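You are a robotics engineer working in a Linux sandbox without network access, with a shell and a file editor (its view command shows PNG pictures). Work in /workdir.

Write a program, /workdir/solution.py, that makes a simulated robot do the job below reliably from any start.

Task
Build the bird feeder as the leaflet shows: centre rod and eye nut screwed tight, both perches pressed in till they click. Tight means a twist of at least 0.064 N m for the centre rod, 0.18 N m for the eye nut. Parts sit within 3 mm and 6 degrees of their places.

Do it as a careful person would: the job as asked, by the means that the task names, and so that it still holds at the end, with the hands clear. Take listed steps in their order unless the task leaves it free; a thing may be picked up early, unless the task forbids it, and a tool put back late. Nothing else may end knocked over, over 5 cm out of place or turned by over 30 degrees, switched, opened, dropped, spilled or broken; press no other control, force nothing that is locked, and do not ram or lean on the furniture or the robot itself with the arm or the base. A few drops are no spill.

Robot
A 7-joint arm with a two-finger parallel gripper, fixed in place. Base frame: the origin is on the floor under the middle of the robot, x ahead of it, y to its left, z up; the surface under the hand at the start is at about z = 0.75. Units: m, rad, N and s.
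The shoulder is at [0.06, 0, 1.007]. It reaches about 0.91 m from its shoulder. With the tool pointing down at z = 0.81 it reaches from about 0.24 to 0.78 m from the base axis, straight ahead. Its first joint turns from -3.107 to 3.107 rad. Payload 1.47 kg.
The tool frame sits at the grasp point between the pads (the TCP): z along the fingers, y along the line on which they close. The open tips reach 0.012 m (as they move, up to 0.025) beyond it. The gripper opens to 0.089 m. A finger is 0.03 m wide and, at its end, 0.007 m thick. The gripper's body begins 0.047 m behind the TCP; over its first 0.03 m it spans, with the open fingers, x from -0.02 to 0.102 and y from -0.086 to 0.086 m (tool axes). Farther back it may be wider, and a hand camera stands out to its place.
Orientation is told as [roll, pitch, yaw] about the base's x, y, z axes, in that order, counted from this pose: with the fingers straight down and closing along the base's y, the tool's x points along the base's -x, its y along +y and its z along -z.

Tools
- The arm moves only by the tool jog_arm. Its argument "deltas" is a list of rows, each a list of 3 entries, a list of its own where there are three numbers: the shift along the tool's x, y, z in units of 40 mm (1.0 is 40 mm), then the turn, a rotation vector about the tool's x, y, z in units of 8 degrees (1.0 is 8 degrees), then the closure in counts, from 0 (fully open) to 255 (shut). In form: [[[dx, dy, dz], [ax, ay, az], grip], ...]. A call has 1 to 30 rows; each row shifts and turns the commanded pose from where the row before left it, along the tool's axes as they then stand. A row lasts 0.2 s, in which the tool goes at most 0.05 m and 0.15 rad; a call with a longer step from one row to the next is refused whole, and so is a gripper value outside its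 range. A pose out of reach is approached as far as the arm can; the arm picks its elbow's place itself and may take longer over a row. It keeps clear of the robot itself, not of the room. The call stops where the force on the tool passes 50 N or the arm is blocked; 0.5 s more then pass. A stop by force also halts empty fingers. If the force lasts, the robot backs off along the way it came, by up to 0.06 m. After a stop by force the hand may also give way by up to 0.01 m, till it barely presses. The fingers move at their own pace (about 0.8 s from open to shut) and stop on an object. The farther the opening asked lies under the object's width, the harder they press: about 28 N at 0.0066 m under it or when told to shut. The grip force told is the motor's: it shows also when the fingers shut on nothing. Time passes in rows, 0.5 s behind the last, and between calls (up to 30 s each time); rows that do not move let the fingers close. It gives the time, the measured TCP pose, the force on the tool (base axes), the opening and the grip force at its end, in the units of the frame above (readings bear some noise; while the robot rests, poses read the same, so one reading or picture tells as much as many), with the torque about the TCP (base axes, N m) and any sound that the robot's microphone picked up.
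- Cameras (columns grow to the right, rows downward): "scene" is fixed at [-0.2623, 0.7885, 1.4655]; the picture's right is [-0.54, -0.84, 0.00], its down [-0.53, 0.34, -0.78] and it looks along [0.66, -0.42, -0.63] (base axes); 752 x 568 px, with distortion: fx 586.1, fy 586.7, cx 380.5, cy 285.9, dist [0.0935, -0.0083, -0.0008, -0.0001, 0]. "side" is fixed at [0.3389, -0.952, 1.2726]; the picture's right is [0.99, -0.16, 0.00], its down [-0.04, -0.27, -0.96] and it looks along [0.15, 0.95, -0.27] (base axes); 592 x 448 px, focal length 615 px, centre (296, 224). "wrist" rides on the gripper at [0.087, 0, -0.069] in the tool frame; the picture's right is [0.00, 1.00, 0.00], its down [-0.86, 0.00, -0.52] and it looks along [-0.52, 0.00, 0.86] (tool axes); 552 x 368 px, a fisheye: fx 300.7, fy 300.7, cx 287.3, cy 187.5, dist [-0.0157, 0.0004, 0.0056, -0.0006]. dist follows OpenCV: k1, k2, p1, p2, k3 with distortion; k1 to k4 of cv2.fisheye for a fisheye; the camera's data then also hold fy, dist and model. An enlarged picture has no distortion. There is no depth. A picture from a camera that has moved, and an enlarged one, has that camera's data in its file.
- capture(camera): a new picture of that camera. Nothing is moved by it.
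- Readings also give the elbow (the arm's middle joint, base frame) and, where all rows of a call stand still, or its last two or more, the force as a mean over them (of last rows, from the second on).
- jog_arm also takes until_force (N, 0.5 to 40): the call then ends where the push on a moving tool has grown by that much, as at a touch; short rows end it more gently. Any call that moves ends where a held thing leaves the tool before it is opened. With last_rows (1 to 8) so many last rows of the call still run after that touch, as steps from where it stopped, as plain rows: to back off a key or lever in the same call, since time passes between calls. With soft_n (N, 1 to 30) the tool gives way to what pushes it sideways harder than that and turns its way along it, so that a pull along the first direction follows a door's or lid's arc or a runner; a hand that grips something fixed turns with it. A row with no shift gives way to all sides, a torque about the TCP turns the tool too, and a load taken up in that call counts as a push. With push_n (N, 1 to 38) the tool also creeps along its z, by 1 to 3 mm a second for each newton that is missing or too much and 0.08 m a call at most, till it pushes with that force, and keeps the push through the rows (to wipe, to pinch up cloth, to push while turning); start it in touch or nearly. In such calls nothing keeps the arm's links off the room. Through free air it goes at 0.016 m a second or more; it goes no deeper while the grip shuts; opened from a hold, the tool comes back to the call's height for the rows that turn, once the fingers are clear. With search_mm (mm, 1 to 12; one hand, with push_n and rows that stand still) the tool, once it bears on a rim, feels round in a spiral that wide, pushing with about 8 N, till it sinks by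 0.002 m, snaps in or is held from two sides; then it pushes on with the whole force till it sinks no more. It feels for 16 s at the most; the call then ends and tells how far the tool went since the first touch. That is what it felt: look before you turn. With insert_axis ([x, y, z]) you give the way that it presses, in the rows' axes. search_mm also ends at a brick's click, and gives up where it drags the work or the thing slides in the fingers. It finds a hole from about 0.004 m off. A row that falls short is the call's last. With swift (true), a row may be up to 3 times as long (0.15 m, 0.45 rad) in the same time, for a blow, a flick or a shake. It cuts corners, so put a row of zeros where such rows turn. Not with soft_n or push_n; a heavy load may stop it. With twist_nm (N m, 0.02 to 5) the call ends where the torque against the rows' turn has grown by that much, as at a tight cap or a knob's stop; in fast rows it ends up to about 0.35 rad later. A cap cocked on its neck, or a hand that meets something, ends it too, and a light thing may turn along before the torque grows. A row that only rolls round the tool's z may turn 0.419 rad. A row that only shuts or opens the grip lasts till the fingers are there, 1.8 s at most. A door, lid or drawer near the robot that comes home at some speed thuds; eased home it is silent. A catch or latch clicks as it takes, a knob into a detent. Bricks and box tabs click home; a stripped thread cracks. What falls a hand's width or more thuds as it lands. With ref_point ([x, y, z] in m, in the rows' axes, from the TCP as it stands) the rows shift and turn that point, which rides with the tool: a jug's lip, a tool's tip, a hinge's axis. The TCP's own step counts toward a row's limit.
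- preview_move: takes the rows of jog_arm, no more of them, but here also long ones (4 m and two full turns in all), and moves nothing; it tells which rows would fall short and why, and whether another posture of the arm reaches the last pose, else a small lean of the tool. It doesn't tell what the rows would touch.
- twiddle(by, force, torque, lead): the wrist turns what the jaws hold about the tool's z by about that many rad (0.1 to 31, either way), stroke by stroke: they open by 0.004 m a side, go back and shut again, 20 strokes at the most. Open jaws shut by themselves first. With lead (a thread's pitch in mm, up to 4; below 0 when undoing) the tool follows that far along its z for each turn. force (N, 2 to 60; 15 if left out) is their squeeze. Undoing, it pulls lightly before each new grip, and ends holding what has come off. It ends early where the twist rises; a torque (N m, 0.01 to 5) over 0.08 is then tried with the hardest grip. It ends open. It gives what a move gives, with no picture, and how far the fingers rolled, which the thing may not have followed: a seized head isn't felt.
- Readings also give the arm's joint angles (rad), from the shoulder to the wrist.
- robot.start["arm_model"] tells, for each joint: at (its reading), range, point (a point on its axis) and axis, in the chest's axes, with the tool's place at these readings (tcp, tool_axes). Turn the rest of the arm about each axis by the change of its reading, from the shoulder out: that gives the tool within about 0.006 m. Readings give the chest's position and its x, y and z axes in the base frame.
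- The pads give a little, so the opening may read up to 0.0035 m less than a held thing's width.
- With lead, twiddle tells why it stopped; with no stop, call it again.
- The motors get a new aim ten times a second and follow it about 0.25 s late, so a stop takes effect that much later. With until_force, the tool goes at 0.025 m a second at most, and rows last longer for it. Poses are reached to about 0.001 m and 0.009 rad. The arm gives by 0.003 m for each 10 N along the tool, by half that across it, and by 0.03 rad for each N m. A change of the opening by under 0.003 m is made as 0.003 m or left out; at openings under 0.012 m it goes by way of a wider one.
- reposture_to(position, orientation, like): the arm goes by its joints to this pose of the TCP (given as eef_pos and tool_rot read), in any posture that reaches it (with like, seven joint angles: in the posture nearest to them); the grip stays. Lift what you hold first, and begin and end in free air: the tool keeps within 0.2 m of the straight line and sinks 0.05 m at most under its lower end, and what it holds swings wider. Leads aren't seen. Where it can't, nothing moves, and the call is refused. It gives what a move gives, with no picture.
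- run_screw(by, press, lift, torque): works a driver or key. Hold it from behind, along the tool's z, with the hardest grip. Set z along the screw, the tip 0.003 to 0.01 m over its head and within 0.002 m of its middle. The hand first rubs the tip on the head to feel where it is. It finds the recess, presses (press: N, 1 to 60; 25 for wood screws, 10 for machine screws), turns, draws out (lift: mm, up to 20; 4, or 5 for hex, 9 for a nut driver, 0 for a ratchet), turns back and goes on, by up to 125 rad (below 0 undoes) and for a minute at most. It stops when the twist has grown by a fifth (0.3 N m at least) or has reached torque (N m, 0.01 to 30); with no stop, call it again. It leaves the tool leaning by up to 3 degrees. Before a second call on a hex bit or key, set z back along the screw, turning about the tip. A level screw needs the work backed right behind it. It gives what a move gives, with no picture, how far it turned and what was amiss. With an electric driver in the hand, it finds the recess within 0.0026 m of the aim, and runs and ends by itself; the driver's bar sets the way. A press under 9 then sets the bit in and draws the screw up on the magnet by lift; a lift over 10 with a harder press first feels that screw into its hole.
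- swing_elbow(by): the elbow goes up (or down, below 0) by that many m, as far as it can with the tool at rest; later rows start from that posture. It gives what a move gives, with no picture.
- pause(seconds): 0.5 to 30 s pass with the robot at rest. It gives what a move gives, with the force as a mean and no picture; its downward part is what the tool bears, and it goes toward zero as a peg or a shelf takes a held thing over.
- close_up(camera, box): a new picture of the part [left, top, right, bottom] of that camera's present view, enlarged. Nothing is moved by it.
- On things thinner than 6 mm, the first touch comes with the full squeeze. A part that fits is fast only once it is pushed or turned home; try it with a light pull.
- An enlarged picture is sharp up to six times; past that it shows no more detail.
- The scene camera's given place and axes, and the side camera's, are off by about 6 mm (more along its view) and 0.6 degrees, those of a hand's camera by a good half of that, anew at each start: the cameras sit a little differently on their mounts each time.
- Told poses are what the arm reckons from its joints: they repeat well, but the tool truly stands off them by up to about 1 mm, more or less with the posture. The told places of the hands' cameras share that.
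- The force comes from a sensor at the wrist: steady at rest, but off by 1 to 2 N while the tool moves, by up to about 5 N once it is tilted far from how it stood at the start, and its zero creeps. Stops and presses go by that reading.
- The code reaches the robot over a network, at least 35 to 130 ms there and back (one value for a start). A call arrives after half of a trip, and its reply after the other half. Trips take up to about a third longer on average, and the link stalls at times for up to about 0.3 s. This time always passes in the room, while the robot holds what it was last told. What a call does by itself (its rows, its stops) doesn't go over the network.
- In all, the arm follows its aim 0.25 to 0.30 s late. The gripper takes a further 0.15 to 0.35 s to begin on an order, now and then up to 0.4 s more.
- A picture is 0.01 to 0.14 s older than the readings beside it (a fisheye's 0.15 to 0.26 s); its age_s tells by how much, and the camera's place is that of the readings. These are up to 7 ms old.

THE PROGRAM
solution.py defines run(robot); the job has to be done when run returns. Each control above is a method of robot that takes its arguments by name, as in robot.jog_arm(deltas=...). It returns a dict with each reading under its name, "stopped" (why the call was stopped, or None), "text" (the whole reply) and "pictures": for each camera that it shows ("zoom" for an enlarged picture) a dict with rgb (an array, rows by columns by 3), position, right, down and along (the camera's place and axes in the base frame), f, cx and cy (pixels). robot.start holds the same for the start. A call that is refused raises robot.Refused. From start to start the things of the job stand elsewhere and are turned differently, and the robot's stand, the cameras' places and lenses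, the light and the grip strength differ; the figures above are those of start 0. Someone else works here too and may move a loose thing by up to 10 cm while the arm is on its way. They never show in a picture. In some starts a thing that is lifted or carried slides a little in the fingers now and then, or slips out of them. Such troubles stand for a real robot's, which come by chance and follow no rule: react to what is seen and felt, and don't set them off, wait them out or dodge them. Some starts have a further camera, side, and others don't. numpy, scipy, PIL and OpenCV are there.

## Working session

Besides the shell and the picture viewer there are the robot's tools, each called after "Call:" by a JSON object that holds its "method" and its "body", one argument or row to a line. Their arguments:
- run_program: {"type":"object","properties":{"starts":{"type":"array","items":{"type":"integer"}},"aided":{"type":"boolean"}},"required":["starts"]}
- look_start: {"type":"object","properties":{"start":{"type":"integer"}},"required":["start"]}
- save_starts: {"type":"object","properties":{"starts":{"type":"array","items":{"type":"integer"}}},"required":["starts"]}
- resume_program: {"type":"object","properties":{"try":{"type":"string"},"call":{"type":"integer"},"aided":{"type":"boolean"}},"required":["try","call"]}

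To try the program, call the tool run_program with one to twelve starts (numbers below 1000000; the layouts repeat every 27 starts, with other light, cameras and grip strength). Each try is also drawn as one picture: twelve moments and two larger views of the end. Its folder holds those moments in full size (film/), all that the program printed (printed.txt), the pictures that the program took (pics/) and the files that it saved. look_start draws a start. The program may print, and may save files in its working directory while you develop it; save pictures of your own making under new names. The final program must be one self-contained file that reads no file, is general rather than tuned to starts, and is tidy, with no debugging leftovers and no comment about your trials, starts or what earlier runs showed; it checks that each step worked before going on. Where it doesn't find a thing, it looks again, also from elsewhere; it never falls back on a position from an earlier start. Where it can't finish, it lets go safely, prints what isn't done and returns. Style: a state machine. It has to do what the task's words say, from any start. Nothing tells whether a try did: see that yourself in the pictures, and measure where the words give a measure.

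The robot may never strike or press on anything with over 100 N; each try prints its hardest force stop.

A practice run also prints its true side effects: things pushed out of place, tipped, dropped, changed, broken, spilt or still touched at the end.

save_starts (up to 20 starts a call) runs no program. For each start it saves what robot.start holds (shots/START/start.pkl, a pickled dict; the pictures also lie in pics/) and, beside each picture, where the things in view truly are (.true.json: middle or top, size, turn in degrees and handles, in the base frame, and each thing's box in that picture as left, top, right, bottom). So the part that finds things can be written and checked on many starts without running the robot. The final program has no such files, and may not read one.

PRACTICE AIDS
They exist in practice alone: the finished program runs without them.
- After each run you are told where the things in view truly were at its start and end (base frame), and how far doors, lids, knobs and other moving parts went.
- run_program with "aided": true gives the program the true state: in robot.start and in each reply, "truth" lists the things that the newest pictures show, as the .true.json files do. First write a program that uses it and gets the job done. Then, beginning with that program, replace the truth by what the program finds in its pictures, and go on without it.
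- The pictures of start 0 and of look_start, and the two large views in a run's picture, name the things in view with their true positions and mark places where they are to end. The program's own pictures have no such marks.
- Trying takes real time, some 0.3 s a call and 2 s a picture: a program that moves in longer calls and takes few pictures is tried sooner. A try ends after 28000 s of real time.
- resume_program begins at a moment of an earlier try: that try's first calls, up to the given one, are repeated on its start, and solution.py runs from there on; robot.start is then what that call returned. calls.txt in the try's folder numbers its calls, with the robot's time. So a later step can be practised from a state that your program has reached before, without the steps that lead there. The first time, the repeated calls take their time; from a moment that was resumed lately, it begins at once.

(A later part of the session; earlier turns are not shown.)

```bash
cd /workdir/dev; df -h /workdir | tail -1; ls /workdir /workdir/dev | head -120; wc -l src/*; grep -n "def read_mark" -A48 src/e_find.py
```

```text
/dev/vda        252G   29G   53G  36% /
/workdir:
__pycache__
dev
pics
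runs
shots
solution.py
start0

/workdir/dev:
core.py
data.py
e.py
ed.py
harness.py
hunt2.py
jscan.py
memlog.sh
mk.py
mont.py
ms.py
old
probe_survey.py
rp.py
sb.py
sh.py
slides.py
src
st.py
strip.py
t1.py
t10.py
t11.py
t12.py
t13.py
t14.py
t15.py
t16.py
t17.py
t2.py
t20.py
t21.py
t22.py
t23.py
t24.py
t25.py
t26.py
t27.py
t28.py
t29.py
t3.py
t30.py
t31.py
t32.py
t33.py
t34.py
t4.py
t5.py
t6.py
t7.py
t8.py
t9.py
x0.py
x1.py
x2.py
x3.py
x4.py
   298 src/a_geometry.py
   344 src/b_shapes.py
   224 src/c_vision.py
   219 src/d_arm.py
   314 src/e_find.py
   167 src/f_world.py
   131 src/g_eyes.py
   270 src/h_plan.py
   663 src/i_build.py
  2630 total
300:def read_mark(mark, pose, views, others):
301-    """The pose, turned about if the dark hollows of the mark are on the other side; None if no view tells."""
302-    sides = [(unit(view.eye - apply(side, mark.hollow.mean(0))) @ side[:3, :3] @ mark.facing, side, view)
303-             for side in (pose, pose @ mark.about) for view in views]
304-    for facing, side, view in sorted(sides, key=lambda item: -item[0]):
305-        samples = [apply(side, points) for points in (mark.hollow, mark.rim)]
306-        hollow, rim = (view.colours(points[view.sees(points, others) & view.shows(view.project(points))])[:, :2].sum(1)
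307-                       for points in samples)
308-        if facing > 0.55 and min(len(hollow), len(rim)) >= 12:
309-            darker = np.log((np.percentile(rim, 60) + 20) / (np.percentile(hollow, 25) + 20))
310-            trace("mark", facing, darker)
311-            return side if darker > 0.45 else side @ mark.about
312-    return None
313-
314-
```

```bash
cd /workdir/dev; grep -n "def look_closely" -A70 src/g_eyes.py
```

```text
(no output)
```

```bash
cd /workdir/dev; cat src/g_eyes.py; cat src/e_find.py
```

```text
# ----------------------------------------------------------------------------------------------
# The cameras
# ----------------------------------------------------------------------------------------------
class Eyes:
    """Takes pictures with the hand camera, whose true place on its mount it works out, and with the fixed ones."""

    def __init__(self, robot, arm, bench, pilot):
        self.robot, self.arm, self.bench, self.pilot = robot, arm, bench, pilot
        self.lenses = robot.start["pictures"]
        self.mount = inverse(arm.pose) @ View(self.lenses["wrist"]).pose
        self.correction = np.eye(4)
        self.fixed = {name: View(picture) for name, picture in self.lenses.items() if name != "wrist"}

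    def hand_view(self, picture):
        fingers = Shape()
        fingers.solids = hand_shape(round(self.arm.gap)).solids[:12]
        picture = {**picture, "position": apply(self.arm.pose, self.mount[:3, 3]) / 1000}
        return View(picture, self.correction, [(fingers, self.arm.pose)])

    def wide(self):
        self.arm.calm()
        return self.hand_view(self.robot.capture(camera="wrist")["pictures"]["wrist"])

    def enlarged(self, camera, pixels, margin):
        """An enlarged picture of the part of a camera's view that holds these pixels."""
        size = np.array(self.lenses[camera]["rgb"].shape[1::-1])
        low, high = np.clip([pixels.min(0) - margin, pixels.max(0) + margin], 0, size)
        half = np.maximum((high - low) / 2, 46)
        middle = np.clip((low + high) / 2, half, size - half)
        box = np.concatenate([middle - half, middle + half]).round().astype(int).tolist()
        return self.robot.close_up(camera=camera, box=box)["pictures"]["zoom"]

    def close(self, points, margin=8):
        """An enlarged picture of these points from the hand camera."""
        self.arm.calm()
        lens = self.lenses["wrist"]
        local = apply(inverse(self.arm.pose @ self.mount), points)
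        sideways = np.linalg.norm(local[:, :2], axis=1, keepdims=True) + 1e-9
        pixels = local[:, :2] / sideways * np.arctan2(sideways, local[:, 2:]) * lens["f"] + (lens["cx"], lens["cy"])
        return self.hand_view(self.enlarged("wrist", pixels, margin))

    def from_the_room(self, points=None):
        """Pictures from the fixed cameras, whole or enlarged round the points."""
        self.arm.calm()
        views = []
        for camera, whole in self.fixed.items():
            if points is None:
                picture = self.robot.capture(camera=camera)["pictures"][camera]
            else:
                picture = self.enlarged(camera, whole.project(points), 12)
            views.append(View(picture, inverse(whole.told) @ whole.pose, self.arm.body()))
        return views

    def standpoint(self, target, distance, azimuth, slant):
        """The tool's pose with the camera looking at a target, towards an azimuth and so far off the vertical."""
        along = pointing(azimuth, slant)
        return frame(target - distance * along, pointing(azimuth, slant + np.pi / 2), along) @ inverse(self.mount)

    def go_to_see(self, target, distance, azimuth, slant, most=180):
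        """Brings the camera before a target, as near to the wanted direction as the arm can. Says whether it could."""
        veers = [veer for veer in (0, 15, -15, 30, -30, 50, -50, 75, -75, 110, -110, 180) if abs(veer) <= most]
        choices = itertools.product(veers, (0, -15, 15, 30), (0, 60))
        for veer, dip, back in sorted(choices, key=lambda c: abs(c[0]) + 1.5 * abs(c[1]) + 0.5 * c[2]):
            tool = self.standpoint(target, distance + back, azimuth + rad(veer), slant + rad(dip))
            if self.pilot.can_stand(tool, 25):
                self.pilot.travel(tool)
                return True
        return False

    def look_at(self, centre, shape, azimuth, slant, most=180):
        """A close picture, in a list, of a shape with its middle at this point; no picture if the arm can't."""
        if self.go_to_see(centre, 190 + 1.3 * shape.radius, azimuth, slant, most):
            return [self.close(ball(centre, shape.radius + 8), 4)]
        return []

    def look_round(self, centre, shape, count=2):
        """Close pictures of a shape from above and from one or two sides."""
        return joined(self.look_at(centre, shape, heading(centre) + rad(azimuth), rad(slant))
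                      for azimuth, slant in ((140, 10), (220, 38), (110, 40))[:count])

    def calibrate(self, views, height_known):
        """Fits the board's pose and the camera's place on its mount to pictures of the floor from all round.

        Returns by how much the pictures still disagree.
        """
        start = self.bench.board
        spread = np.array([30, 30, 0.1 if height_known else 30, 0.002, 0.002, 0.1, 4, 4, 8, 0.008, 0.008, 0.008])
        doubt = (5, 5, 5, 1, 1, 1.5) if height_known else (12, 12, 10, 1, 1, 1.5)
        sights = [(view, fit(FLOOR, start, [view], doubt)) for view in views]
        marks = FLOOR.corners[FLOOR.corners[:, 2] > 1]
        sights = [(view, apply(inverse(view.pose) @ seen.pose, marks)) for view, seen in sights if seen.share > 0.6]
        if len(sights) < 3:
            raise Setback("the floor is not seen well enough")

        def misses(guess):
            errors = []
            for view, found in sights:
                expected = apply(inverse(view.told @ motion(guess[6:])) @ start @ motion(guess[:6]), marks)
                errors.append((expected[:, :2] * found[:, 2:] / expected[:, 2:] - found[:, :2]).ravel() / 0.3)
            return np.concatenate([*errors, guess / spread])

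        best = least_squares(misses, np.zeros(12), x_scale=spread, loss="soft_l1").x
        best = least_squares(misses, best, x_scale=spread, loss="cauchy").x
        self.bench.board, self.correction = start @ motion(best[:6]), motion(best[6:])
        for view in views:
            view.pose = view.told @ self.correction
        return 0.3 * np.median(np.abs(misses(best)[:-12]))

    def calibrate_room(self):
        """Moves the fixed cameras so that they see the floor where it is, and does without those that don't."""
        board, fixed = self.bench.board, {}
        for (camera, whole), view in zip(self.fixed.items(), self.from_the_room(apply(board, FLOOR.corners))):
            seen = fit(FLOOR, board, [view], (14, 14, 10, 0.5, 0.5, 0.7), self.bench.things(FLOOR, BOARD))
            trace("room", camera, seen.share, seen.length, deg6(difference(board, seen.pose)))
            if seen.share > 0.55 and seen.length > 30:
                whole.pose = whole.told @ inverse(view.told) @ board @ inverse(seen.pose) @ view.pose
                fixed[camera] = whole
        self.fixed = fixed

    def show_to_room(self):
        """Holds what is in the fingers up, with its face to a fixed camera, if the arm can."""
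        for whole, place, veer, lean in itertools.product(
                self.fixed.values(), ((0, -60, 230), (0, -60, 280), (0, 0, 280)), rad([0, 25, -25]), rad([25, 10])):
            spot = apply(self.bench.board, place)
            azimuth = heading(whole.eye - spot) + veer
            face = pointing(azimuth, lean + np.pi / 2)
            tool = frame(spot, face * np.copysign(1, face @ self.arm.aim[:3, 1]), pointing(azimuth, lean))
            if whole.shows(whole.project(ball(spot, 90))).all() and self.pilot.can_stand(tool, 20):
                return self.pilot.travel(tool)


# ----------------------------------------------------------------------------------------------
# Finding things
# ----------------------------------------------------------------------------------------------
def find_floor(views, height):
    """The pose of the board, from the wooden rectangle of the feeder floor, or None."""
    cell = 4.0
    xs, ys = np.meshgrid(np.arange(-100, 1000, cell), np.arange(-900, 900, cell))
    grid = np.stack([xs, ys, np.full_like(xs, height + FLOOR_TOP)], -1)
    offsets = np.stack(np.meshgrid(*[np.arange(-48, 49) * cell] * 2), -1)
    best = Sighting(None, 0.7, 0)
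    for view in views:
        wood = cv2.remap(view.tint("wood"), view.project(grid).astype(np.float32), None, cv2.INTER_LINEAR)
        peaks = []
        for yaw in rad(np.arange(0, 180, 5)):
            outside = (np.abs(offsets @ turn(Z * yaw)[:2, :2]) - (120, 95)).max(-1)
            stencil = (outside < 0) - 0.7 * ((outside > 5) & (outside < 35))
            match = cv2.filter2D(wood, -1, stencil.astype(np.float32))
            row, column = np.unravel_index(match.argmax(), match.shape)
            peaks.append((match.max(), yaw, xs[row, column], ys[row, column]))
        _, yaw, x, y = max(peaks)
        seen = fit(FLOOR, shift(x, y, height) @ turn(Z * yaw), [view], (12, 12, 5, 0.3, 0.3, 4))
        if seen.share > best.share and view.shows(view.project(apply(seen.pose, FLOOR.corners))).mean() > 0.6:
            best = seen
    return best.pose


def find_leaflet(views, board, others):
    """The pose of the leaflet in the board's frame, from its white border, or None."""
    left, right, _, top_left = np.array(LEAFLET.lines)[:, 0]
    along, up, shares = unit(right - left), unit(top_left - left), np.linspace(0.03, 0.97, 12)[:, None]
    border = np.concatenate([left + shares * (right - left), left + shares * (top_left - left),
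                             right + shares * (top_left - left)])
    inward = np.repeat([up, along, -along], len(shares), axis=0)
    feet = np.mgrid[-280:281:10, 150:421:6, TABLE_TOP:TABLE_TOP + 1].reshape(3, -1).T

    def contrast(view, pose):
        sides = [apply(board, feet[:, None] + apply(pose, border + step * inward)) for step in (7, -7)]
        inner, outer = (np.log(view.colours(points).min(-1) + 20) for points in sides)
        return np.nan_to_num(np.clip(inner - outer, -0.7, 0.7)).mean(1)

    poses = [turn(Z * yaw) for yaw in rad(range(-30, 31, 3))]
    contrasts = np.array([np.mean([contrast(view, pose) for view in views], axis=0) for pose in poses])
    pose, foot = np.unravel_index(contrasts.argmax(), contrasts.shape)
    seen = fit(LEAFLET, board @ shift(feet[foot]) @ poses[pose], views, (12, 12, 2, 1, 0.3, 3), others)
    return inverse(board) @ seen.pose if contrasts.max() > 0.12 and seen.share > 0.3 else None


@functools.cache
class Sketch:
    """Points on the outlines and the faces of a shape, counted from its middle, as seen from many directions."""

    def __init__(self, shape):
        index = np.arange(200) + 0.5
        self.directions = pointing(2.39996 * index, np.arccos(1 - index / 100)).T
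        sides = [self.side(shape, direction) for direction in self.directions]
        self.points, self.runs, self.lengths = (np.array(column, np.float32) for column in zip(*sides))
        self.edges = self.runs.shape[1]

    @staticmethod
    def side(shape, direction):
        """Points on the visible outlines and faces, the directions of those outlines, and their length."""
        eye = shape.centre + 400 * direction
        lines = shape.outline(eye)
        runs = lines[:, 1] - lines[:, 0]
        index, share = along_lines(np.linalg.norm(runs, axis=1) / 1.5)
        points = lines[index, 0] + share * runs[index]
        lengths = (np.linalg.norm(np.cross(runs, direction), axis=1) / np.bincount(index))[index]
        lengths *= shape.entry(eye, points, -0.25) == 1
        edges = spread_evenly(lengths, 64)
        behind = np.mgrid[-1.3:1.3:70j, -1.3:1.3:70j, -1:0].reshape(3, -1).T * shape.radius
        behind = apply(frame(shape.centre, Y + 0.1 * X, direction), behind)
        shares = shape.entry(eye, behind)
        spots = spread_evenly(shares < 1, 32)
        spots = eye + shares[spots, None] * (behind[spots] - eye)
        return np.concatenate([points[edges], spots]) - shape.centre, runs[index[edges]], lengths.sum()

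    def facing(self, turns, towards):
        """For each turn of the shape, the index of the side that faces that way."""
        return ((towards[..., None, :] @ turns)[:, 0] @ self.directions.T).argmax(1)


class Evidence:
    """What a picture shows that no known thing accounts for: edges, sorted by their direction, and a colour."""

    TURNS = 8
    BLURS = (3.5, 1.8, 0.9)

    def __init__(self, view, kind, things, bench):
        distance = np.linalg.norm(view.on_level(view.size / 2, bench.level) - view.eye)
        self.view = view = view.reduced(1.8 * distance)
        self.scale = view.focal / distance
        self.pixels = np.dstack(np.meshgrid(*map(np.arange, view.size))).astype(np.float32)
        far = view.eye + 2000 * view.rays(self.pixels[1::3, 1::3])
        depth = 2000 * first_hit([*things, *view.blockers], view.eye, far.reshape(-1, 3)).reshape(far.shape[:2])
        self.depth = cv2.resize(depth.astype(np.float32), view.size.tolist(), interpolation=cv2.INTER_NEAREST)
        blocked = self.covered(view.blockers + [thing for thing in things if thing[0] is LEAFLET])
        blocked |= ~bench.holds(view.on_level(self.pixels, bench.level))

        alike = self.covered([thing for thing in things if thing[0] in bench.coloured(kind.colour)])
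        if kind.colour in ("blue", "grey"):
            alike |= ~self.covered(things)
            on_table = apply(inverse(bench.board), view.on_level(self.pixels, bench.level + TABLE_TOP))
            blocked |= on_table[..., 1] < TABLE_EDGE
        tint = cv2.morphologyEx(view.tint(kind.colour), cv2.MORPH_CLOSE, np.ones((3, 3), np.uint8))
        weight = {"grey": 0.1, "blue": 0.3}.get(kind.colour, 0.6)
        self.colour = weight * np.where(blocked | alike & (tint > 0.5), 0, 2 * tint - 1)
        self.clear = kind is PANE

        edges, self.along = self.sharp_edges()
        self.fresh = np.zeros(edges.shape, bool)
        self.edges = np.zeros((len(self.BLURS), self.TURNS, *edges.shape), np.float16)
        for k, known in enumerate(self.known_edges(things) | blocked):
            fresh = edges * np.maximum(np.cos(2 * self.along - 2 * np.pi * k / self.TURNS), 0) ** 3 * ~known
            self.fresh |= fresh > 0.4
            clutter = 0.12 + np.minimum(cv2.blur(fresh, (61, 61)) * 4 * self.scale, 0.3)
            for level, blur in enumerate(np.multiply(self.BLURS, self.scale)):
                near = np.tanh(4 * blur * cv2.GaussianBlur(fresh, (0, 0), blur)) - clutter
                self.edges[level, k] = np.where(known, np.maximum(near, 0), near)

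    def covered(self, things):
        masks = [self.view.silhouette(shape, pose) for shape, pose in things] + [np.zeros(self.depth.shape, np.uint8)]
        return cv2.dilate(np.max(masks, axis=0), np.ones((5, 5), np.uint8)) > 0

    def sharp_edges(self):
        """How much each pixel is the crest of a sharp edge, from 0 to 1, and the direction of that edge."""
        tones = 2 * self.view.tones - self.view.tones.mean(2, keepdims=True)
        slopes, broad = (np.gradient(image, axis=1) + 1j * np.gradient(image, axis=0)
                         for image in (tones, cv2.GaussianBlur(tones, (0, 0), 2.5)))
        tensor = (slopes ** 2).mean(2)
        strength, across = np.sqrt(np.abs(tensor)), np.angle(tensor) / 2
        step = np.dstack([np.cos(across), np.sin(across)])
        beside = np.maximum(*(cv2.remap(strength, self.pixels + side * step, None, cv2.INTER_LINEAR) for side in SIDES))
        sharp = np.maximum(((slopes - broad) * slopes.conj()).real.mean(2) / (strength + 1e-6), 0)
        faint = max(0.025, 3.5 * np.median(sharp))
        return (strength >= beside) * sharp ** 4 / (sharp ** 4 + faint ** 4), across + np.pi / 2

    def known_edges(self, things):
        """For each direction, where the picture is bound to have edges."""
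        view, masks = self.view, np.zeros((self.TURNS, *self.depth.shape), np.uint8)
        for shape, pose in things:
            lines = apply(pose, shape.outline(apply(inverse(pose), view.eye)))
            runs = lines[:, 1] - lines[:, 0]
            index, share = along_lines(np.linalg.norm(runs, axis=1) / 1.5)
            rows, columns, seen = self.find(apply(inverse(view.pose), lines[index, 0] + share * runs[index]))
            directions = self.direction(np.diff(view.project(lines), axis=1)[index[seen], 0])
            for near in range(-2, 3):
                masks[(directions + near) % self.TURNS, rows[seen], columns[seen]] = 1
        width = 2 * round(2 * self.scale) + 1
        return np.array([cv2.dilate(mask, np.ones((width, width), np.uint8)) for mask in masks], bool)

    def direction(self, runs):
        return np.rint(np.arctan2(runs[..., 1], runs[..., 0]) * (self.TURNS / np.pi)).astype(int) % self.TURNS

    def find(self, points):
        """The rows and columns of points in the camera's frame, and whether they are in sight."""
        view = self.view
        pixels = (points[..., :2] * (view.focal / np.maximum(points[..., 2:], 1)) + view.centre + 0.5).astype(int)
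        columns, rows = (np.clip(pixels[..., k], 0, view.size[k] - 1) for k in (0, 1))
        shown = (columns == pixels[..., 0]) & (rows == pixels[..., 1])
        return rows, columns, shown & (points[..., 2] < self.depth[rows, columns] + 4)

    def merit(self, sketch, turns, centres, level):
        """For each pose, the length of its outline times how well the edges and the colour bear it out.

        A clear pane is only bound to show its colour where it faces up.
        """
        view, edges = self.view, slice(sketch.edges)
        sides = sketch.facing(turns, view.eye - centres)
        into_view = (turns.transpose(0, 2, 1) @ view.pose[:3, :3]).astype(np.float32)
        points = sketch.points[sides] @ into_view + apply(inverse(view.pose), centres).astype(np.float32)[:, None]
        runs = sketch.runs[sides] @ into_view
        directions = self.direction(runs[..., :2] * points[:, edges, 2:] - points[:, edges, :2] * runs[..., 2:])
        rows, columns, seen = self.find(points)
        outline = self.edges[level][directions, rows[:, edges], columns[:, edges]] * seen[:, edges]
        faces = (self.colour[rows, columns] * seen)[:, sketch.edges:]
        if self.clear:
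            faces = np.maximum(faces, -0.4 * turns[:, 2, 1:2] ** 2)
        return (outline.mean(1, dtype=float) + faces.mean(1)) * sketch.lengths[sides]


class Hunt:
    """Looks in pictures for a part that may lie in any way, by breeding poses that account for the evidence."""

    def __init__(self, part, views, bench):
        self.part, self.kind, self.shape, self.views, self.bench = part, part.kind, part.shape, views, bench
        self.seats = [bench.board @ seat for seat in (*part.seats(), *(nook.settled for nook in part.kind.nooks))]
        self.sketch, self.others = Sketch(part.shape), bench.things(part)
        self.relief = Relief(bench.board, self.others)
        self.evidence = [Evidence(view, part.kind, self.others, bench) for view in views]

    def floating(self, turns, centres):
        """How high each pose hovers over the things under it."""
        under = self.sketch.points[self.sketch.facing(turns, -Z)] @ turns.transpose(0, 2, 1) + centres[:, None]
        heights = self.relief.heights(under)
        overhead = heights > under[..., 2].max(1, keepdims=True) + 10
        return (under[..., 2] - np.where(overhead, self.bench.level, heights)).min(1)

    def merit(self, turns, centres, level):
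        merit = sum(evidence.merit(self.sketch, turns, centres, level) for evidence in self.evidence)
        return merit * (1 - 0.02 * np.minimum(np.abs(self.floating(turns, centres)), 20))

    def seeds(self, evidence, near, count):
        """Poses, at rest or propped up, that each lay one point of the outline along a fresh edge."""
        view, sketch = evidence.view, self.sketch
        fresh = evidence.fresh
        pixels, along = evidence.pixels[fresh], evidence.along[fresh]
        odds = np.exp(4 * cv2.dilate(evidence.colour, np.ones((5, 5), np.uint8))[fresh])
        if near is not None:
            distances = np.linalg.norm(view.on_level(pixels, near[2]) - near, axis=1)
            odds /= 1 + (distances / (self.shape.radius + 40)) ** 4
        chosen = CHANCE.choice(len(odds), count, p=odds.astype(float) / odds.sum(dtype=float))
        pixels, along = pixels[chosen], along[chosen]
        rays = view.rays(pixels)
        normals = np.cross(rays, view.rays(pixels + np.column_stack([np.cos(along), np.sin(along)])))

        tilts = CHANCE.choice([0, 0, 0.2, 0.45, 2], (count, 1)) * (1, 1, 0)
        rests = CHANCE.choice([rest[:3, :3] for rest in self.kind.rests], count)
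        turns = random_turns(np.tile(9 * Z, (count, 1))) @ random_turns(tilts) @ rests
        picked = sketch.facing(turns, -rays), CHANCE.integers(sketch.edges, size=count)
        runs = turned(turns, sketch.runs[picked])
        level = np.linalg.norm(normals[:, :2], axis=1) * np.linalg.norm(runs[:, :2], axis=1) + 1e-12
        swings = np.arccos(np.clip(-normals[:, 2] * runs[:, 2] / level, -1, 1)) * CHANCE.choice(SIDES, count)
        turns = Rotation.from_rotvec(np.outer(heading(normals.T) - heading(runs.T) + swings, Z)).as_matrix() @ turns
        centres = view.on_level(pixels, self.bench.level + 20) - turned(turns, sketch.points[picked])
        for _ in range(2):
            centres -= rays * (self.floating(turns, centres) / np.minimum(rays[:, 2], -0.2))[:, None]
        return turns, centres

    def varied(self, turns, centres, size):
        """Poses a little off these: turned about a point of the shape, shifted, or moved along a line of sight."""
        count = len(turns)
        sizes = size * np.exp(0.7 * CHANCE.normal(size=(count, 1)))
        tilted, shifted, sighted = CHANCE.random((3, count, 1)) < 0.6
        pivots = turned(turns, CHANCE.choice(self.sketch.points.reshape(-1, 3), count))
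        swings = random_turns(sizes / self.shape.radius * (Z + tilted * (1.5, 1.5, 0)))
        sights = centres - CHANCE.choice([view.eye for view in self.views], count)
        sights *= CHANCE.normal(size=(count, 1)) / np.linalg.norm(sights, axis=1, keepdims=True)
        shifts = 0.6 * shifted * CHANCE.normal(size=(count, 3)) + 1.5 * sighted * sights
        return swings @ turns, centres + pivots - turned(swings, pivots) + sizes * shifts

    def unalike(self, turns, centres, merit, count, distance):
        """The indices of the best poses, of which few lie within this distance of one another."""
        order = np.argsort(-merit)
        places = np.column_stack([centres, (turns * np.ptp(self.shape.bounds, axis=0) / 2).reshape(-1, 9)])[order]
        crowded = np.triu(cdist(places, places) < distance, 1).sum(0) > 1
        return order[~crowded][:count]

    def breed(self, near, guesses):
        """The best poses that are left when many have been varied again and again, and the worse ones dropped."""
        seeds = [(np.array([pose[:3, :3]]), apply(pose, [self.shape.centre])) for pose in guesses]
        for evidence in self.evidence:
            for _ in range(6 * evidence.fresh.any()):
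                turns, centres = self.seeds(evidence, near, 3300)
                best = np.argsort(-evidence.merit(self.sketch, turns, centres, 0))[:150 // len(self.views)]
                seeds.append((turns[best], centres[best]))
        if not seeds:
            return []
        turns, centres = (np.concatenate(column) for column in zip(*seeds))
        for keep, level, size in ((600, 0, 4), (300, 0, 4), (150, 1, 3), (60, 1, 2), (24, 2, 1.2)):
            merit = self.merit(turns, centres, level)
            best = self.unalike(turns, centres, merit, keep, 2.5 * size)
            turns, centres, merit = turns[best], centres[best], merit[best]
            for _ in range(5):
                brood = 3000 // len(merit)
                young = self.varied(np.repeat(turns, brood, 0), np.repeat(centres, brood, 0), size)
                rated = self.merit(*young, level)
                best = rated.reshape(-1, brood).argmax(1) + brood * np.arange(len(merit))
                better = rated[best] > merit
                turns[better], centres[better], merit[better] = (values[best[better]] for values in (*young, rated))
        return [frame(centres[k] - turns[k] @ self.shape.centre, *turns[k].T[1:]) for k in np.argsort(-merit)]

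    def fitted(self, pose, spread):
        centre = apply(pose, self.shape.centre)
        views = [view for view in self.views if view.shows(view.project(centre))]
        seen = fit(self.shape, pose, views, spread, self.others, inverse(pose) @ shift(centre))
        merit = self.merit(np.array([seen.pose[:3, :3]]), apply(seen.pose, [self.shape.centre]), 1)[0]
        fullness = merit / max(len(views), 1) / self.sketch.lengths.mean()
        seated = seen.share > 0.72 and fullness > 0.1 and any(self.part.near(seen.pose, seat) for seat in self.seats)
        return Find(seen.pose, merit * seen.share, fullness, seen.share, seated)

    def finds(self, near=None, guesses=()):
        """The likeliest poses of the part, the best first.

        One that is at rest is preferred a little, and a clear fit in a seat, which may hide much of it, a lot.
        """
        poses = []
        for pose in self.breed(near, guesses) if self.views else ():
            if len(poses) < 4 and all(np.dot(self.kind.error(pose, other), (1, 30)) > 8 for other in poses):
                poses.append(pose)
        finds = [self.fitted(self.kind.squared(pose), (1, 1, 1.5, 2, 2, 2)) for pose in [*poses, *guesses]]
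        flat = [self.fitted(self.bench.laid_flat(self.kind, find.pose), (1.5, 1.5, 0.3, 0.2, 0.2, 3)) for find in finds]
        finds += [find._replace(merit=1.1 * find.merit) for find in flat]
        finds += [find for seat in self.seats if (find := self.fitted(seat, (3, 3, 3, 4, 4, 4))).seated]
        return sorted(finds, key=lambda find: -find.merit * (1 + 2 * find.seated))


Find = collections.namedtuple("Find", "pose merit fullness share seated")


def read_mark(mark, pose, views, others):
    """The pose, turned about if the dark hollows of the mark are on the other side; None if no view tells."""
    sides = [(unit(view.eye - apply(side, mark.hollow.mean(0))) @ side[:3, :3] @ mark.facing, side, view)
             for side in (pose, pose @ mark.about) for view in views]
    for facing, side, view in sorted(sides, key=lambda item: -item[0]):
        samples = [apply(side, points) for points in (mark.hollow, mark.rim)]
        hollow, rim = (view.colours(points[view.sees(points, others) & view.shows(view.project(points))])[:, :2].sum(1)
                       for points in samples)
        if facing > 0.55 and min(len(hollow), len(rim)) >= 12:
            darker = np.log((np.percentile(rim, 60) + 20) / (np.percentile(hollow, 25) + 20))
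            trace("mark", facing, darker)
            return side if darker > 0.45 else side @ mark.about
    return None
```

```bash
cd /workdir/dev; sed -n 1,330p src/i_build.py
```

```text
# ----------------------------------------------------------------------------------------------
# The job, as a state machine: each state does one step, checks it and returns the next state
# ----------------------------------------------------------------------------------------------
class Builder:
    PATIENCE = 30
    TROUBLES = (Setback, ValueError, IndexError)

    def __init__(self, robot):
        self.arm, self.bench = Arm(robot), Bench()
        self.pilot, self.planner = Pilot(self.arm, self.bench), Planner(self.arm, self.bench)
        self.eyes = Eyes(robot, self.arm, self.bench, self.pilot)
        self.views = [View(picture) for picture in robot.start["pictures"].values()]
        self.part = self.plan = self.target = self.trouble = None
        self.tries = self.misses = self.measures = self.strokes = 0
        self.slack = 0.0

    def work(self, state):
        while state:
            on_state(self, state)
            try:
                state = state()
            except self.TROUBLES as trouble:
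                trace("SETBACK", trouble if isinstance(trouble, Setback) else traceback.format_exc()[-900:])
                self.trouble = trouble
                self.tries += 1
                state = self.recover if self.tries < self.PATIENCE else self.give_up

    # ---- getting to know the bench ----

    def find_board(self):
        """Finds the feeder floor in the pictures at hand, else in new ones from all over the table."""
        bench = self.bench
        bench.board = None
        board = find_floor(self.views, bench.level)
        for bearing in rad([0, 45, -45, 90, -90]):
            spot = (450 * np.cos(bearing), 450 * np.sin(bearing), bench.level)
            if board is None and self.eyes.go_to_see(spot, 450, bearing + np.pi, 0):
                board = find_floor([self.eyes.wide()], bench.level)
        if board is None:
            self.views = self.eyes.from_the_room()
            raise Setback("the feeder floor is not to be seen")
        bench.board = board if board[:3, 1] @ board[:3, 3] > 0 else board @ HALF_TURN
        return self.calibrate

    def calibrate(self):
        """Looks at the floor from all round, to learn how the hand camera sits."""
        board, self.views = self.bench.board, []
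        ahead, way_round = heading(board[:3, 3]), 1 if self.arm.joints[6] < 0 else -1
        for azimuth, slant in rad([(40, 31), (110, 10), (180, 25), (250, 42), (320, 15)]):
            if self.eyes.go_to_see(apply(board, FLOOR_TOP * Z), 330, ahead - way_round * azimuth, slant):
                self.views.append(self.eyes.close(apply(board, FLOOR.corners), 14))
        self.eyes.calibrate(self.views, height_known=False)
        return self.touch_floor

    def touch_floor(self):
        """Feels the height of the floor with the tips of the shut fingers."""
        arm, bench = self.arm, self.bench
        tools = [bench.board @ shift(x, -50, FLOOR_TOP + tip_depth(0)) @ yaw @ DOWN
                 for x in (92, -92) for yaw in turns_about(Z, 4)]
        tools = [tool for tool in tools if self.pilot.can_stand(raised(tool, 20), 6)]
        if not tools:
            raise Setback("the floor is out of reach")
        tool = min(tools, key=lambda tool: apart(arm.aim, tool)[1])
        self.pilot.open_to(0)
        self.pilot.travel(raised(tool, 20))
        arm.trim()
        touched = arm.follow([raised(tool, -18)], step=1.3, until_force=2)
        bench.board = raised(bench.board, (arm.pose - tool)[2, 3])
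        arm.rise(30)
        miss = self.eyes.calibrate(self.views, height_known=True)
        trace("calibrated", miss, bench.board[:3, 3], deg6(difference(UPRIGHT, self.eyes.correction)))
        if not touched or miss > 0.5:
            raise Setback("the floor is not where it was seen")
        self.pilot.open_to(WIDE_OPEN)
        return self.survey

    def overview(self):
        """Pictures of the whole board from above."""
        board, views = self.bench.board, []
        for x in (-330, -110, 110, 330):
            if self.eyes.go_to_see(apply(board, (x, 0, 0)), 380, heading(-board[:3, 1]), 0):
                views.append(self.eyes.close(apply(board, rectangle(x, 10, 0, 480, 480)), 0))
        return views

    def find(self, part, views, near=None):
        """Notes where the pictures, or closer looks at what they hint at, show a part. Says whether they do."""
        tried = []
        for find in Hunt(part, views, self.bench).finds(near):
            centre = apply(find.pose, part.shape.centre)
            trace("find", part.name, centre, find.merit, find.fullness, find.share)
            if len(tried) < 3 and all(np.linalg.norm(centre - other) > 25 for other in tried):
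                tried.append(centre)
                pose = find.pose if find.fullness > 0.4 and find.share > 0.6 else self.look_closely(part, find.pose)
                if pose is not None:
                    self.bench.note(part, pose)
                    return True
        return False

    def look_closely(self, part, pose):
        """The pose in which close looks show a part that lies about here, or None."""
        centre = apply(pose, part.shape.centre)
        self.views = self.eyes.look_round(centre, part.shape, 2 if part.rack is None else 3)
        if not self.views:
            return None
        finds = Hunt(part, self.views, self.bench).finds(centre, [pose])
        trace("close", [(round(float(f.merit)), round(float(f.fullness), 2), round(float(f.share), 2)) for f in finds[:3]])
        best = finds[0]
        return best.pose if best.fullness > 0.2 and best.share > 0.45 or best.seated else None

    def survey(self):
        """Sees which way round the board lies, and where the leaflet and the loose parts are."""
        bench, views = self.bench, self.overview()
        racks = [fit(FITTINGS, bench.board @ way, views, (2, 2, 0.5, 0.1, 0.1, 0.5)) for way in (UPRIGHT, HALF_TURN)]
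        trace("racks", [round(float(r.share), 2) for r in racks])
        if racks[1].share > racks[0].share:
            bench.board = bench.board @ HALF_TURN
        self.eyes.calibrate_room()
        bench.leaflet = find_leaflet(views + self.eyes.from_the_room()[:1], bench.board, bench.things())
        trace("leaflet", None if bench.leaflet is None else bench.leaflet[:3, 3])
        for part in sorted(bench.parts, key=lambda part: -np.ptp(part.shape.bounds, axis=0).prod()):
            if part.pose is None:
                self.find(part, views)
        return self.choose

    # ---- fetching a part ----

    def choose(self):
        """Goes on to the next step of the leaflet."""
        part = next((part for part in self.bench.parts if not part.fitted), None)
        if part is None:
            return self.inspect
        self.part, self.plan, self.tries, self.misses, self.strokes = part, None, 0, 0, 0
        return self.search if part.pose is None else self.locate

    def search(self):
        """Looks for the part round where it was last, then over the whole bench."""
        part, bench, eyes = self.part, self.bench, self.eyes
        self.pilot.open_to(WIDE_OPEN)
        if part.pose is not None:
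            point = apply(bench.board, apply(part.pose, part.shape.centre) * (1, 1, 0))
            views = [eyes.close(ball(point, 170), 0) for azimuth, slant in rad([(180, 0), (125, 35), (235, 35)])
                     if eyes.go_to_see(point, 370, heading(point) + azimuth + 0.3 * CHANCE.normal(), slant)]
            if self.find(part, views, point):
                return self.locate
        if self.find(part, self.overview()) or self.find(part, eyes.from_the_room()):
            return self.locate
        self.tries += 4
        raise Lost("it is not to be seen")

    def look_in_seat(self):
        """The part's pose, if a close look shows it about where it is thought to be in its rack or place; else None."""
        part, bench = self.part, self.bench
        pose, others = bench.pose(part), bench.things(part, BOARD)
        self.views = self.eyes.look_round(apply(pose, part.shape.centre), part.shape)
        seen, loose = (fit(part.shape, pose, self.views, spread, others, shift(part.shape.centre))
                       for spread in ((2.5, 2.5, 0.3, 0.05, 0.05, 1), (3, 3, 4, part.sway, 3, 3)))
        trace("seen at", seen.share, loose.share, deg6(difference(seen.pose, loose.pose)))
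        if part.near(part.pose, part.place) or loose.share > seen.share + 0.12:
            seen = loose
        return seen.pose if seen.share > 0.45 else None

    def locate(self):
        """Takes a close look at where the part is thought to be."""
        part, bench = self.part, self.bench
        pose = bench.pose(part)
        seated = part.seated(part.pose)
        seen = self.look_in_seat() if seated else self.look_closely(part, pose)
        if seen is None:
            raise Lost("it is not where it was")
        show(self.views, part.shape, seen, bench.things(part))
        trace("moved", deg6(difference(pose, seen)), true_at(self, seen))
        bench.note(part, seen)
        if part.kind.error(seen, pose)[0] > 12 + part.shape.radius / 4:
            raise Setback("it has moved")
        if part.kind is CUP or part.kind is GABLE and not seated:
            bench.note(part, self.right_way_round(seen))
        if part.sits() and part.fast:
            part.fitted = True
            return self.choose
        return self.press if part.kind is PERCH and part.engaged() else self.take

    def right_way_round(self, pose):
        """The pose of a cup or a gable wall with its hollows on the right side, after more looks if need be."""
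        kind, others = self.part.kind, self.bench.things(self.part)
        right = read_mark(kind.mark, pose, self.views, others)
        for side in SIDES:
            if right is None:
                azimuth = heading(side * pose[:3, :3] @ kind.mark.facing)
                views = self.eyes.look_at(apply(pose, kind.shape.centre), kind.shape, azimuth, rad(52), 30)
                right = read_mark(kind.mark, pose, self.views + views, others)
        return pose if right is None else right

    def adopt(self, plan):
        self.plan, self.target = plan, inverse(self.bench.board) @ plan.put.pose

    def take(self):
        """Has a last look from just above the part, and grips it."""
        part, bench, arm = self.part, self.bench, self.arm
        self.tries += 1
        if self.tries >= self.PATIENCE:
            raise Setback("it does not come to its place")
        plan = self.planner.plan(part)
        if plan is None:
            return self.shove
        trace("plan", plan.cost, plan.final, plan.grip.spare, plan.grip.width, np.array(plan.grip.point), plan.grip.pose[:3, 2], np.degrees(apart(plan.grip.skew, UPRIGHT)[1]), plan.take.pose[2, :3], plan.put.pose[2, :3])
        self.adopt(plan)
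        self.measures = 0
        pose, grip, others = plan.take.pose, plan.grip.skew @ plan.grip.pose, bench.things(part)
        self.pilot.open_to(plan.take.opening)
        self.pilot.travel(backed(pose @ grip, Planner.HOVER))
        arm.trim()
        view = self.eyes.close(apply(pose, part.shape.corners), 14)
        level = inverse(pose) @ shift(apply(pose, part.shape.centre))
        seen = fit(part.shape, pose, [view], (2, 2, 0.3, 0.2, 0.2, 2), others, level)
        show([view], part.shape, seen.pose, others)
        trace("hover", seen.share, deg6(difference(pose @ level, seen.pose @ level)))
        if seen.share < 0.35:
            raise Setback("it has moved")
        tool = fit(part.shape, pose, [view, *self.views], (1, 1, 0.3, 0.1, 0.1, 1), others, level, False).pose @ grip
        scraping = plan.grip.spare and bench.room(hand_shape(round(plan.grip.width)), tool, others, 2) < 1.6
        part.fumbled.append(plan.grip.pose)
        stopped = arm.follow([backed(tool, Planner.HOVER - 8), backed(tool, -1.2 * scraping)], step=5, until_force=5)
        if stopped and apart(arm.pose, tool)[0] > 2.5:
            raise Setback("the fingers met something")
        arm.set_gap(0)
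        trace("gap", arm.gap, arm.force, deg6(difference(tool, arm.pose)), stopped)
        if not self.grips_it():
            raise (Lost if arm.gap < 1 else Setback)("the fingers did not get it")
        part.fast = False
        self.pilot.held = inverse(plan.grip.pose @ motion(difference(tool, arm.pose) * (1, 0, 1, 0, 1, 0)))
        if part.twist and part.engaged():
            return self.screw
        self.pilot.load, arm.snapped = part, False
        return self.lift

    def shove(self):
        """Pushes a part that offers no grip to a freer place, with the shut fingers."""
        part, arm = self.part, self.arm
        if part.seated(part.pose):
            raise Setback("the fingers can't get at it")
        tool, way = self.planner.shove(part)
        trace("NOTE shove", way @ self.bench.board[:3, :3], tool[:3, 2], apply(inverse(self.bench.board) @ tool, tip_depth(0) * Z))
        self.pilot.open_to(0)
        self.pilot.travel(raised(tool, 30))
        arm.trim()
        if arm.follow([raised(tool, 6), raised(tool, -1.5)], step=2, until_force=2):
            if (arm.pose - tool)[2, 3] > 2.5:
                raise Setback("the fingers met something")
            arm.move(raised(arm.aim, 0.6))
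        arm.follow([shift(way) @ arm.aim], step=4, until_force=6)
        trace("shoved", arm.force, arm.reply["stopped"])
        back = shift(-6 * unit(way)) @ arm.aim
        self.bench.note(part, shift((back - tool)[:3, 3] * (1, 1, 0)) @ self.bench.pose(part))
        arm.move(back)
        arm.rise(30)
        self.pilot.open_to(WIDE_OPEN)
        return self.locate

    def lift(self):
        """Lifts the part a little, and sets it down again for a new grip if it has slid or swung far."""
        part, arm = self.part, self.arm
        start = arm.aim
        arm.rise(25, backed)
        if not self.holding():
            raise Lost("it slipped out of the fingers")
        slide = self.slide_seen()
        if np.linalg.norm(slide * (1, 1, 1, 0, 30, 0)) > 10 and len(part.fumbled) < 6:
            trace("NOTE put back")
            arm.follow([start], step=2.5, until_force=3)
            self.let_go(self.plan.take.opening)
            return self.locate
        part.fumbled.pop()
        return self.carry

    def grips_it(self):
        width = self.plan.grip.width
        return max(width - 3.5, 0.8) < self.arm.gap < width + 3

    def holding(self):
        return self.pilot.load is not None and self.grips_it()

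    def tool_for(self, pose):
        """The tool's pose with the held part at this pose on the board."""
        return self.bench.board @ pose @ inverse(self.pilot.held)

    def tool_at(self, height):
        """The tool's pose with the held part so high over its target."""
        return self.tool_for(raised(self.target, height))

    def height(self):
        """How high the held part is over its target."""
        centre = self.part.shape.centre
        return (apply(self.arm.pose @ self.pilot.held, centre) - apply(self.bench.board @ self.target, centre))[2]

    def carry(self):
        """Brings the part over its place, or over the spot where it is to be set down for another grip."""
        goal = self.tool_at(self.part.rim + 15 if self.plan.final else 22)
        self.pilot.travel(self.arm.over(goal, 20))
        if not self.holding():
            raise Lost("it slipped out of the fingers")
        if self.arm.follow([goal], step=5, until_force=5):
            raise Setback("it meets something on its way down")
        return self.line_up

    def set_down(self):
        """Sets the part down for another grip; at a nook it feels for the slot."""
        in_nook = apart(self.plan.settled, self.plan.put.pose)[1] > 0.01
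        for aside in (0, 1.5, -1.5, 3, -3, 4.5, -4.5) if in_nook else (0,):
            target = self.target @ shift(aside * Y)
            free = self.guide([raised(target, 17), raised(target, -8)], 2.5, step=1.5)
            self.state("set")
            if self.height() < 6:
                break
            if free:
                raise Setback("the arm does not get it down")
        self.bench.note(self.part, self.plan.settled)
        self.let_go(self.plan.put.opening)
        return self.locate

    def see_floor(self, views, others):
        """Notes where the floor has got to between its fences."""
        for spread in ((1.5, 1.5, 0.2, 0.05, 0.05, 0.5), (8, 8, 5, 2, 2, 2)):
            floor = fit(FLOOR, self.bench.board, views, spread, others)
            trace("floor", floor.share, floor.length, deg6(difference(self.bench.board, floor.pose)))
            if floor.share > 0.72 and floor.length > 50:
                return self.bench.follow_floor(floor.pose)

    def slide_seen(self):
        """How all cameras see the part to have slid along the pads and turned on them, as a motion at the pads."""
        part, held, tool = self.part, self.pilot.held, self.arm.pose
```

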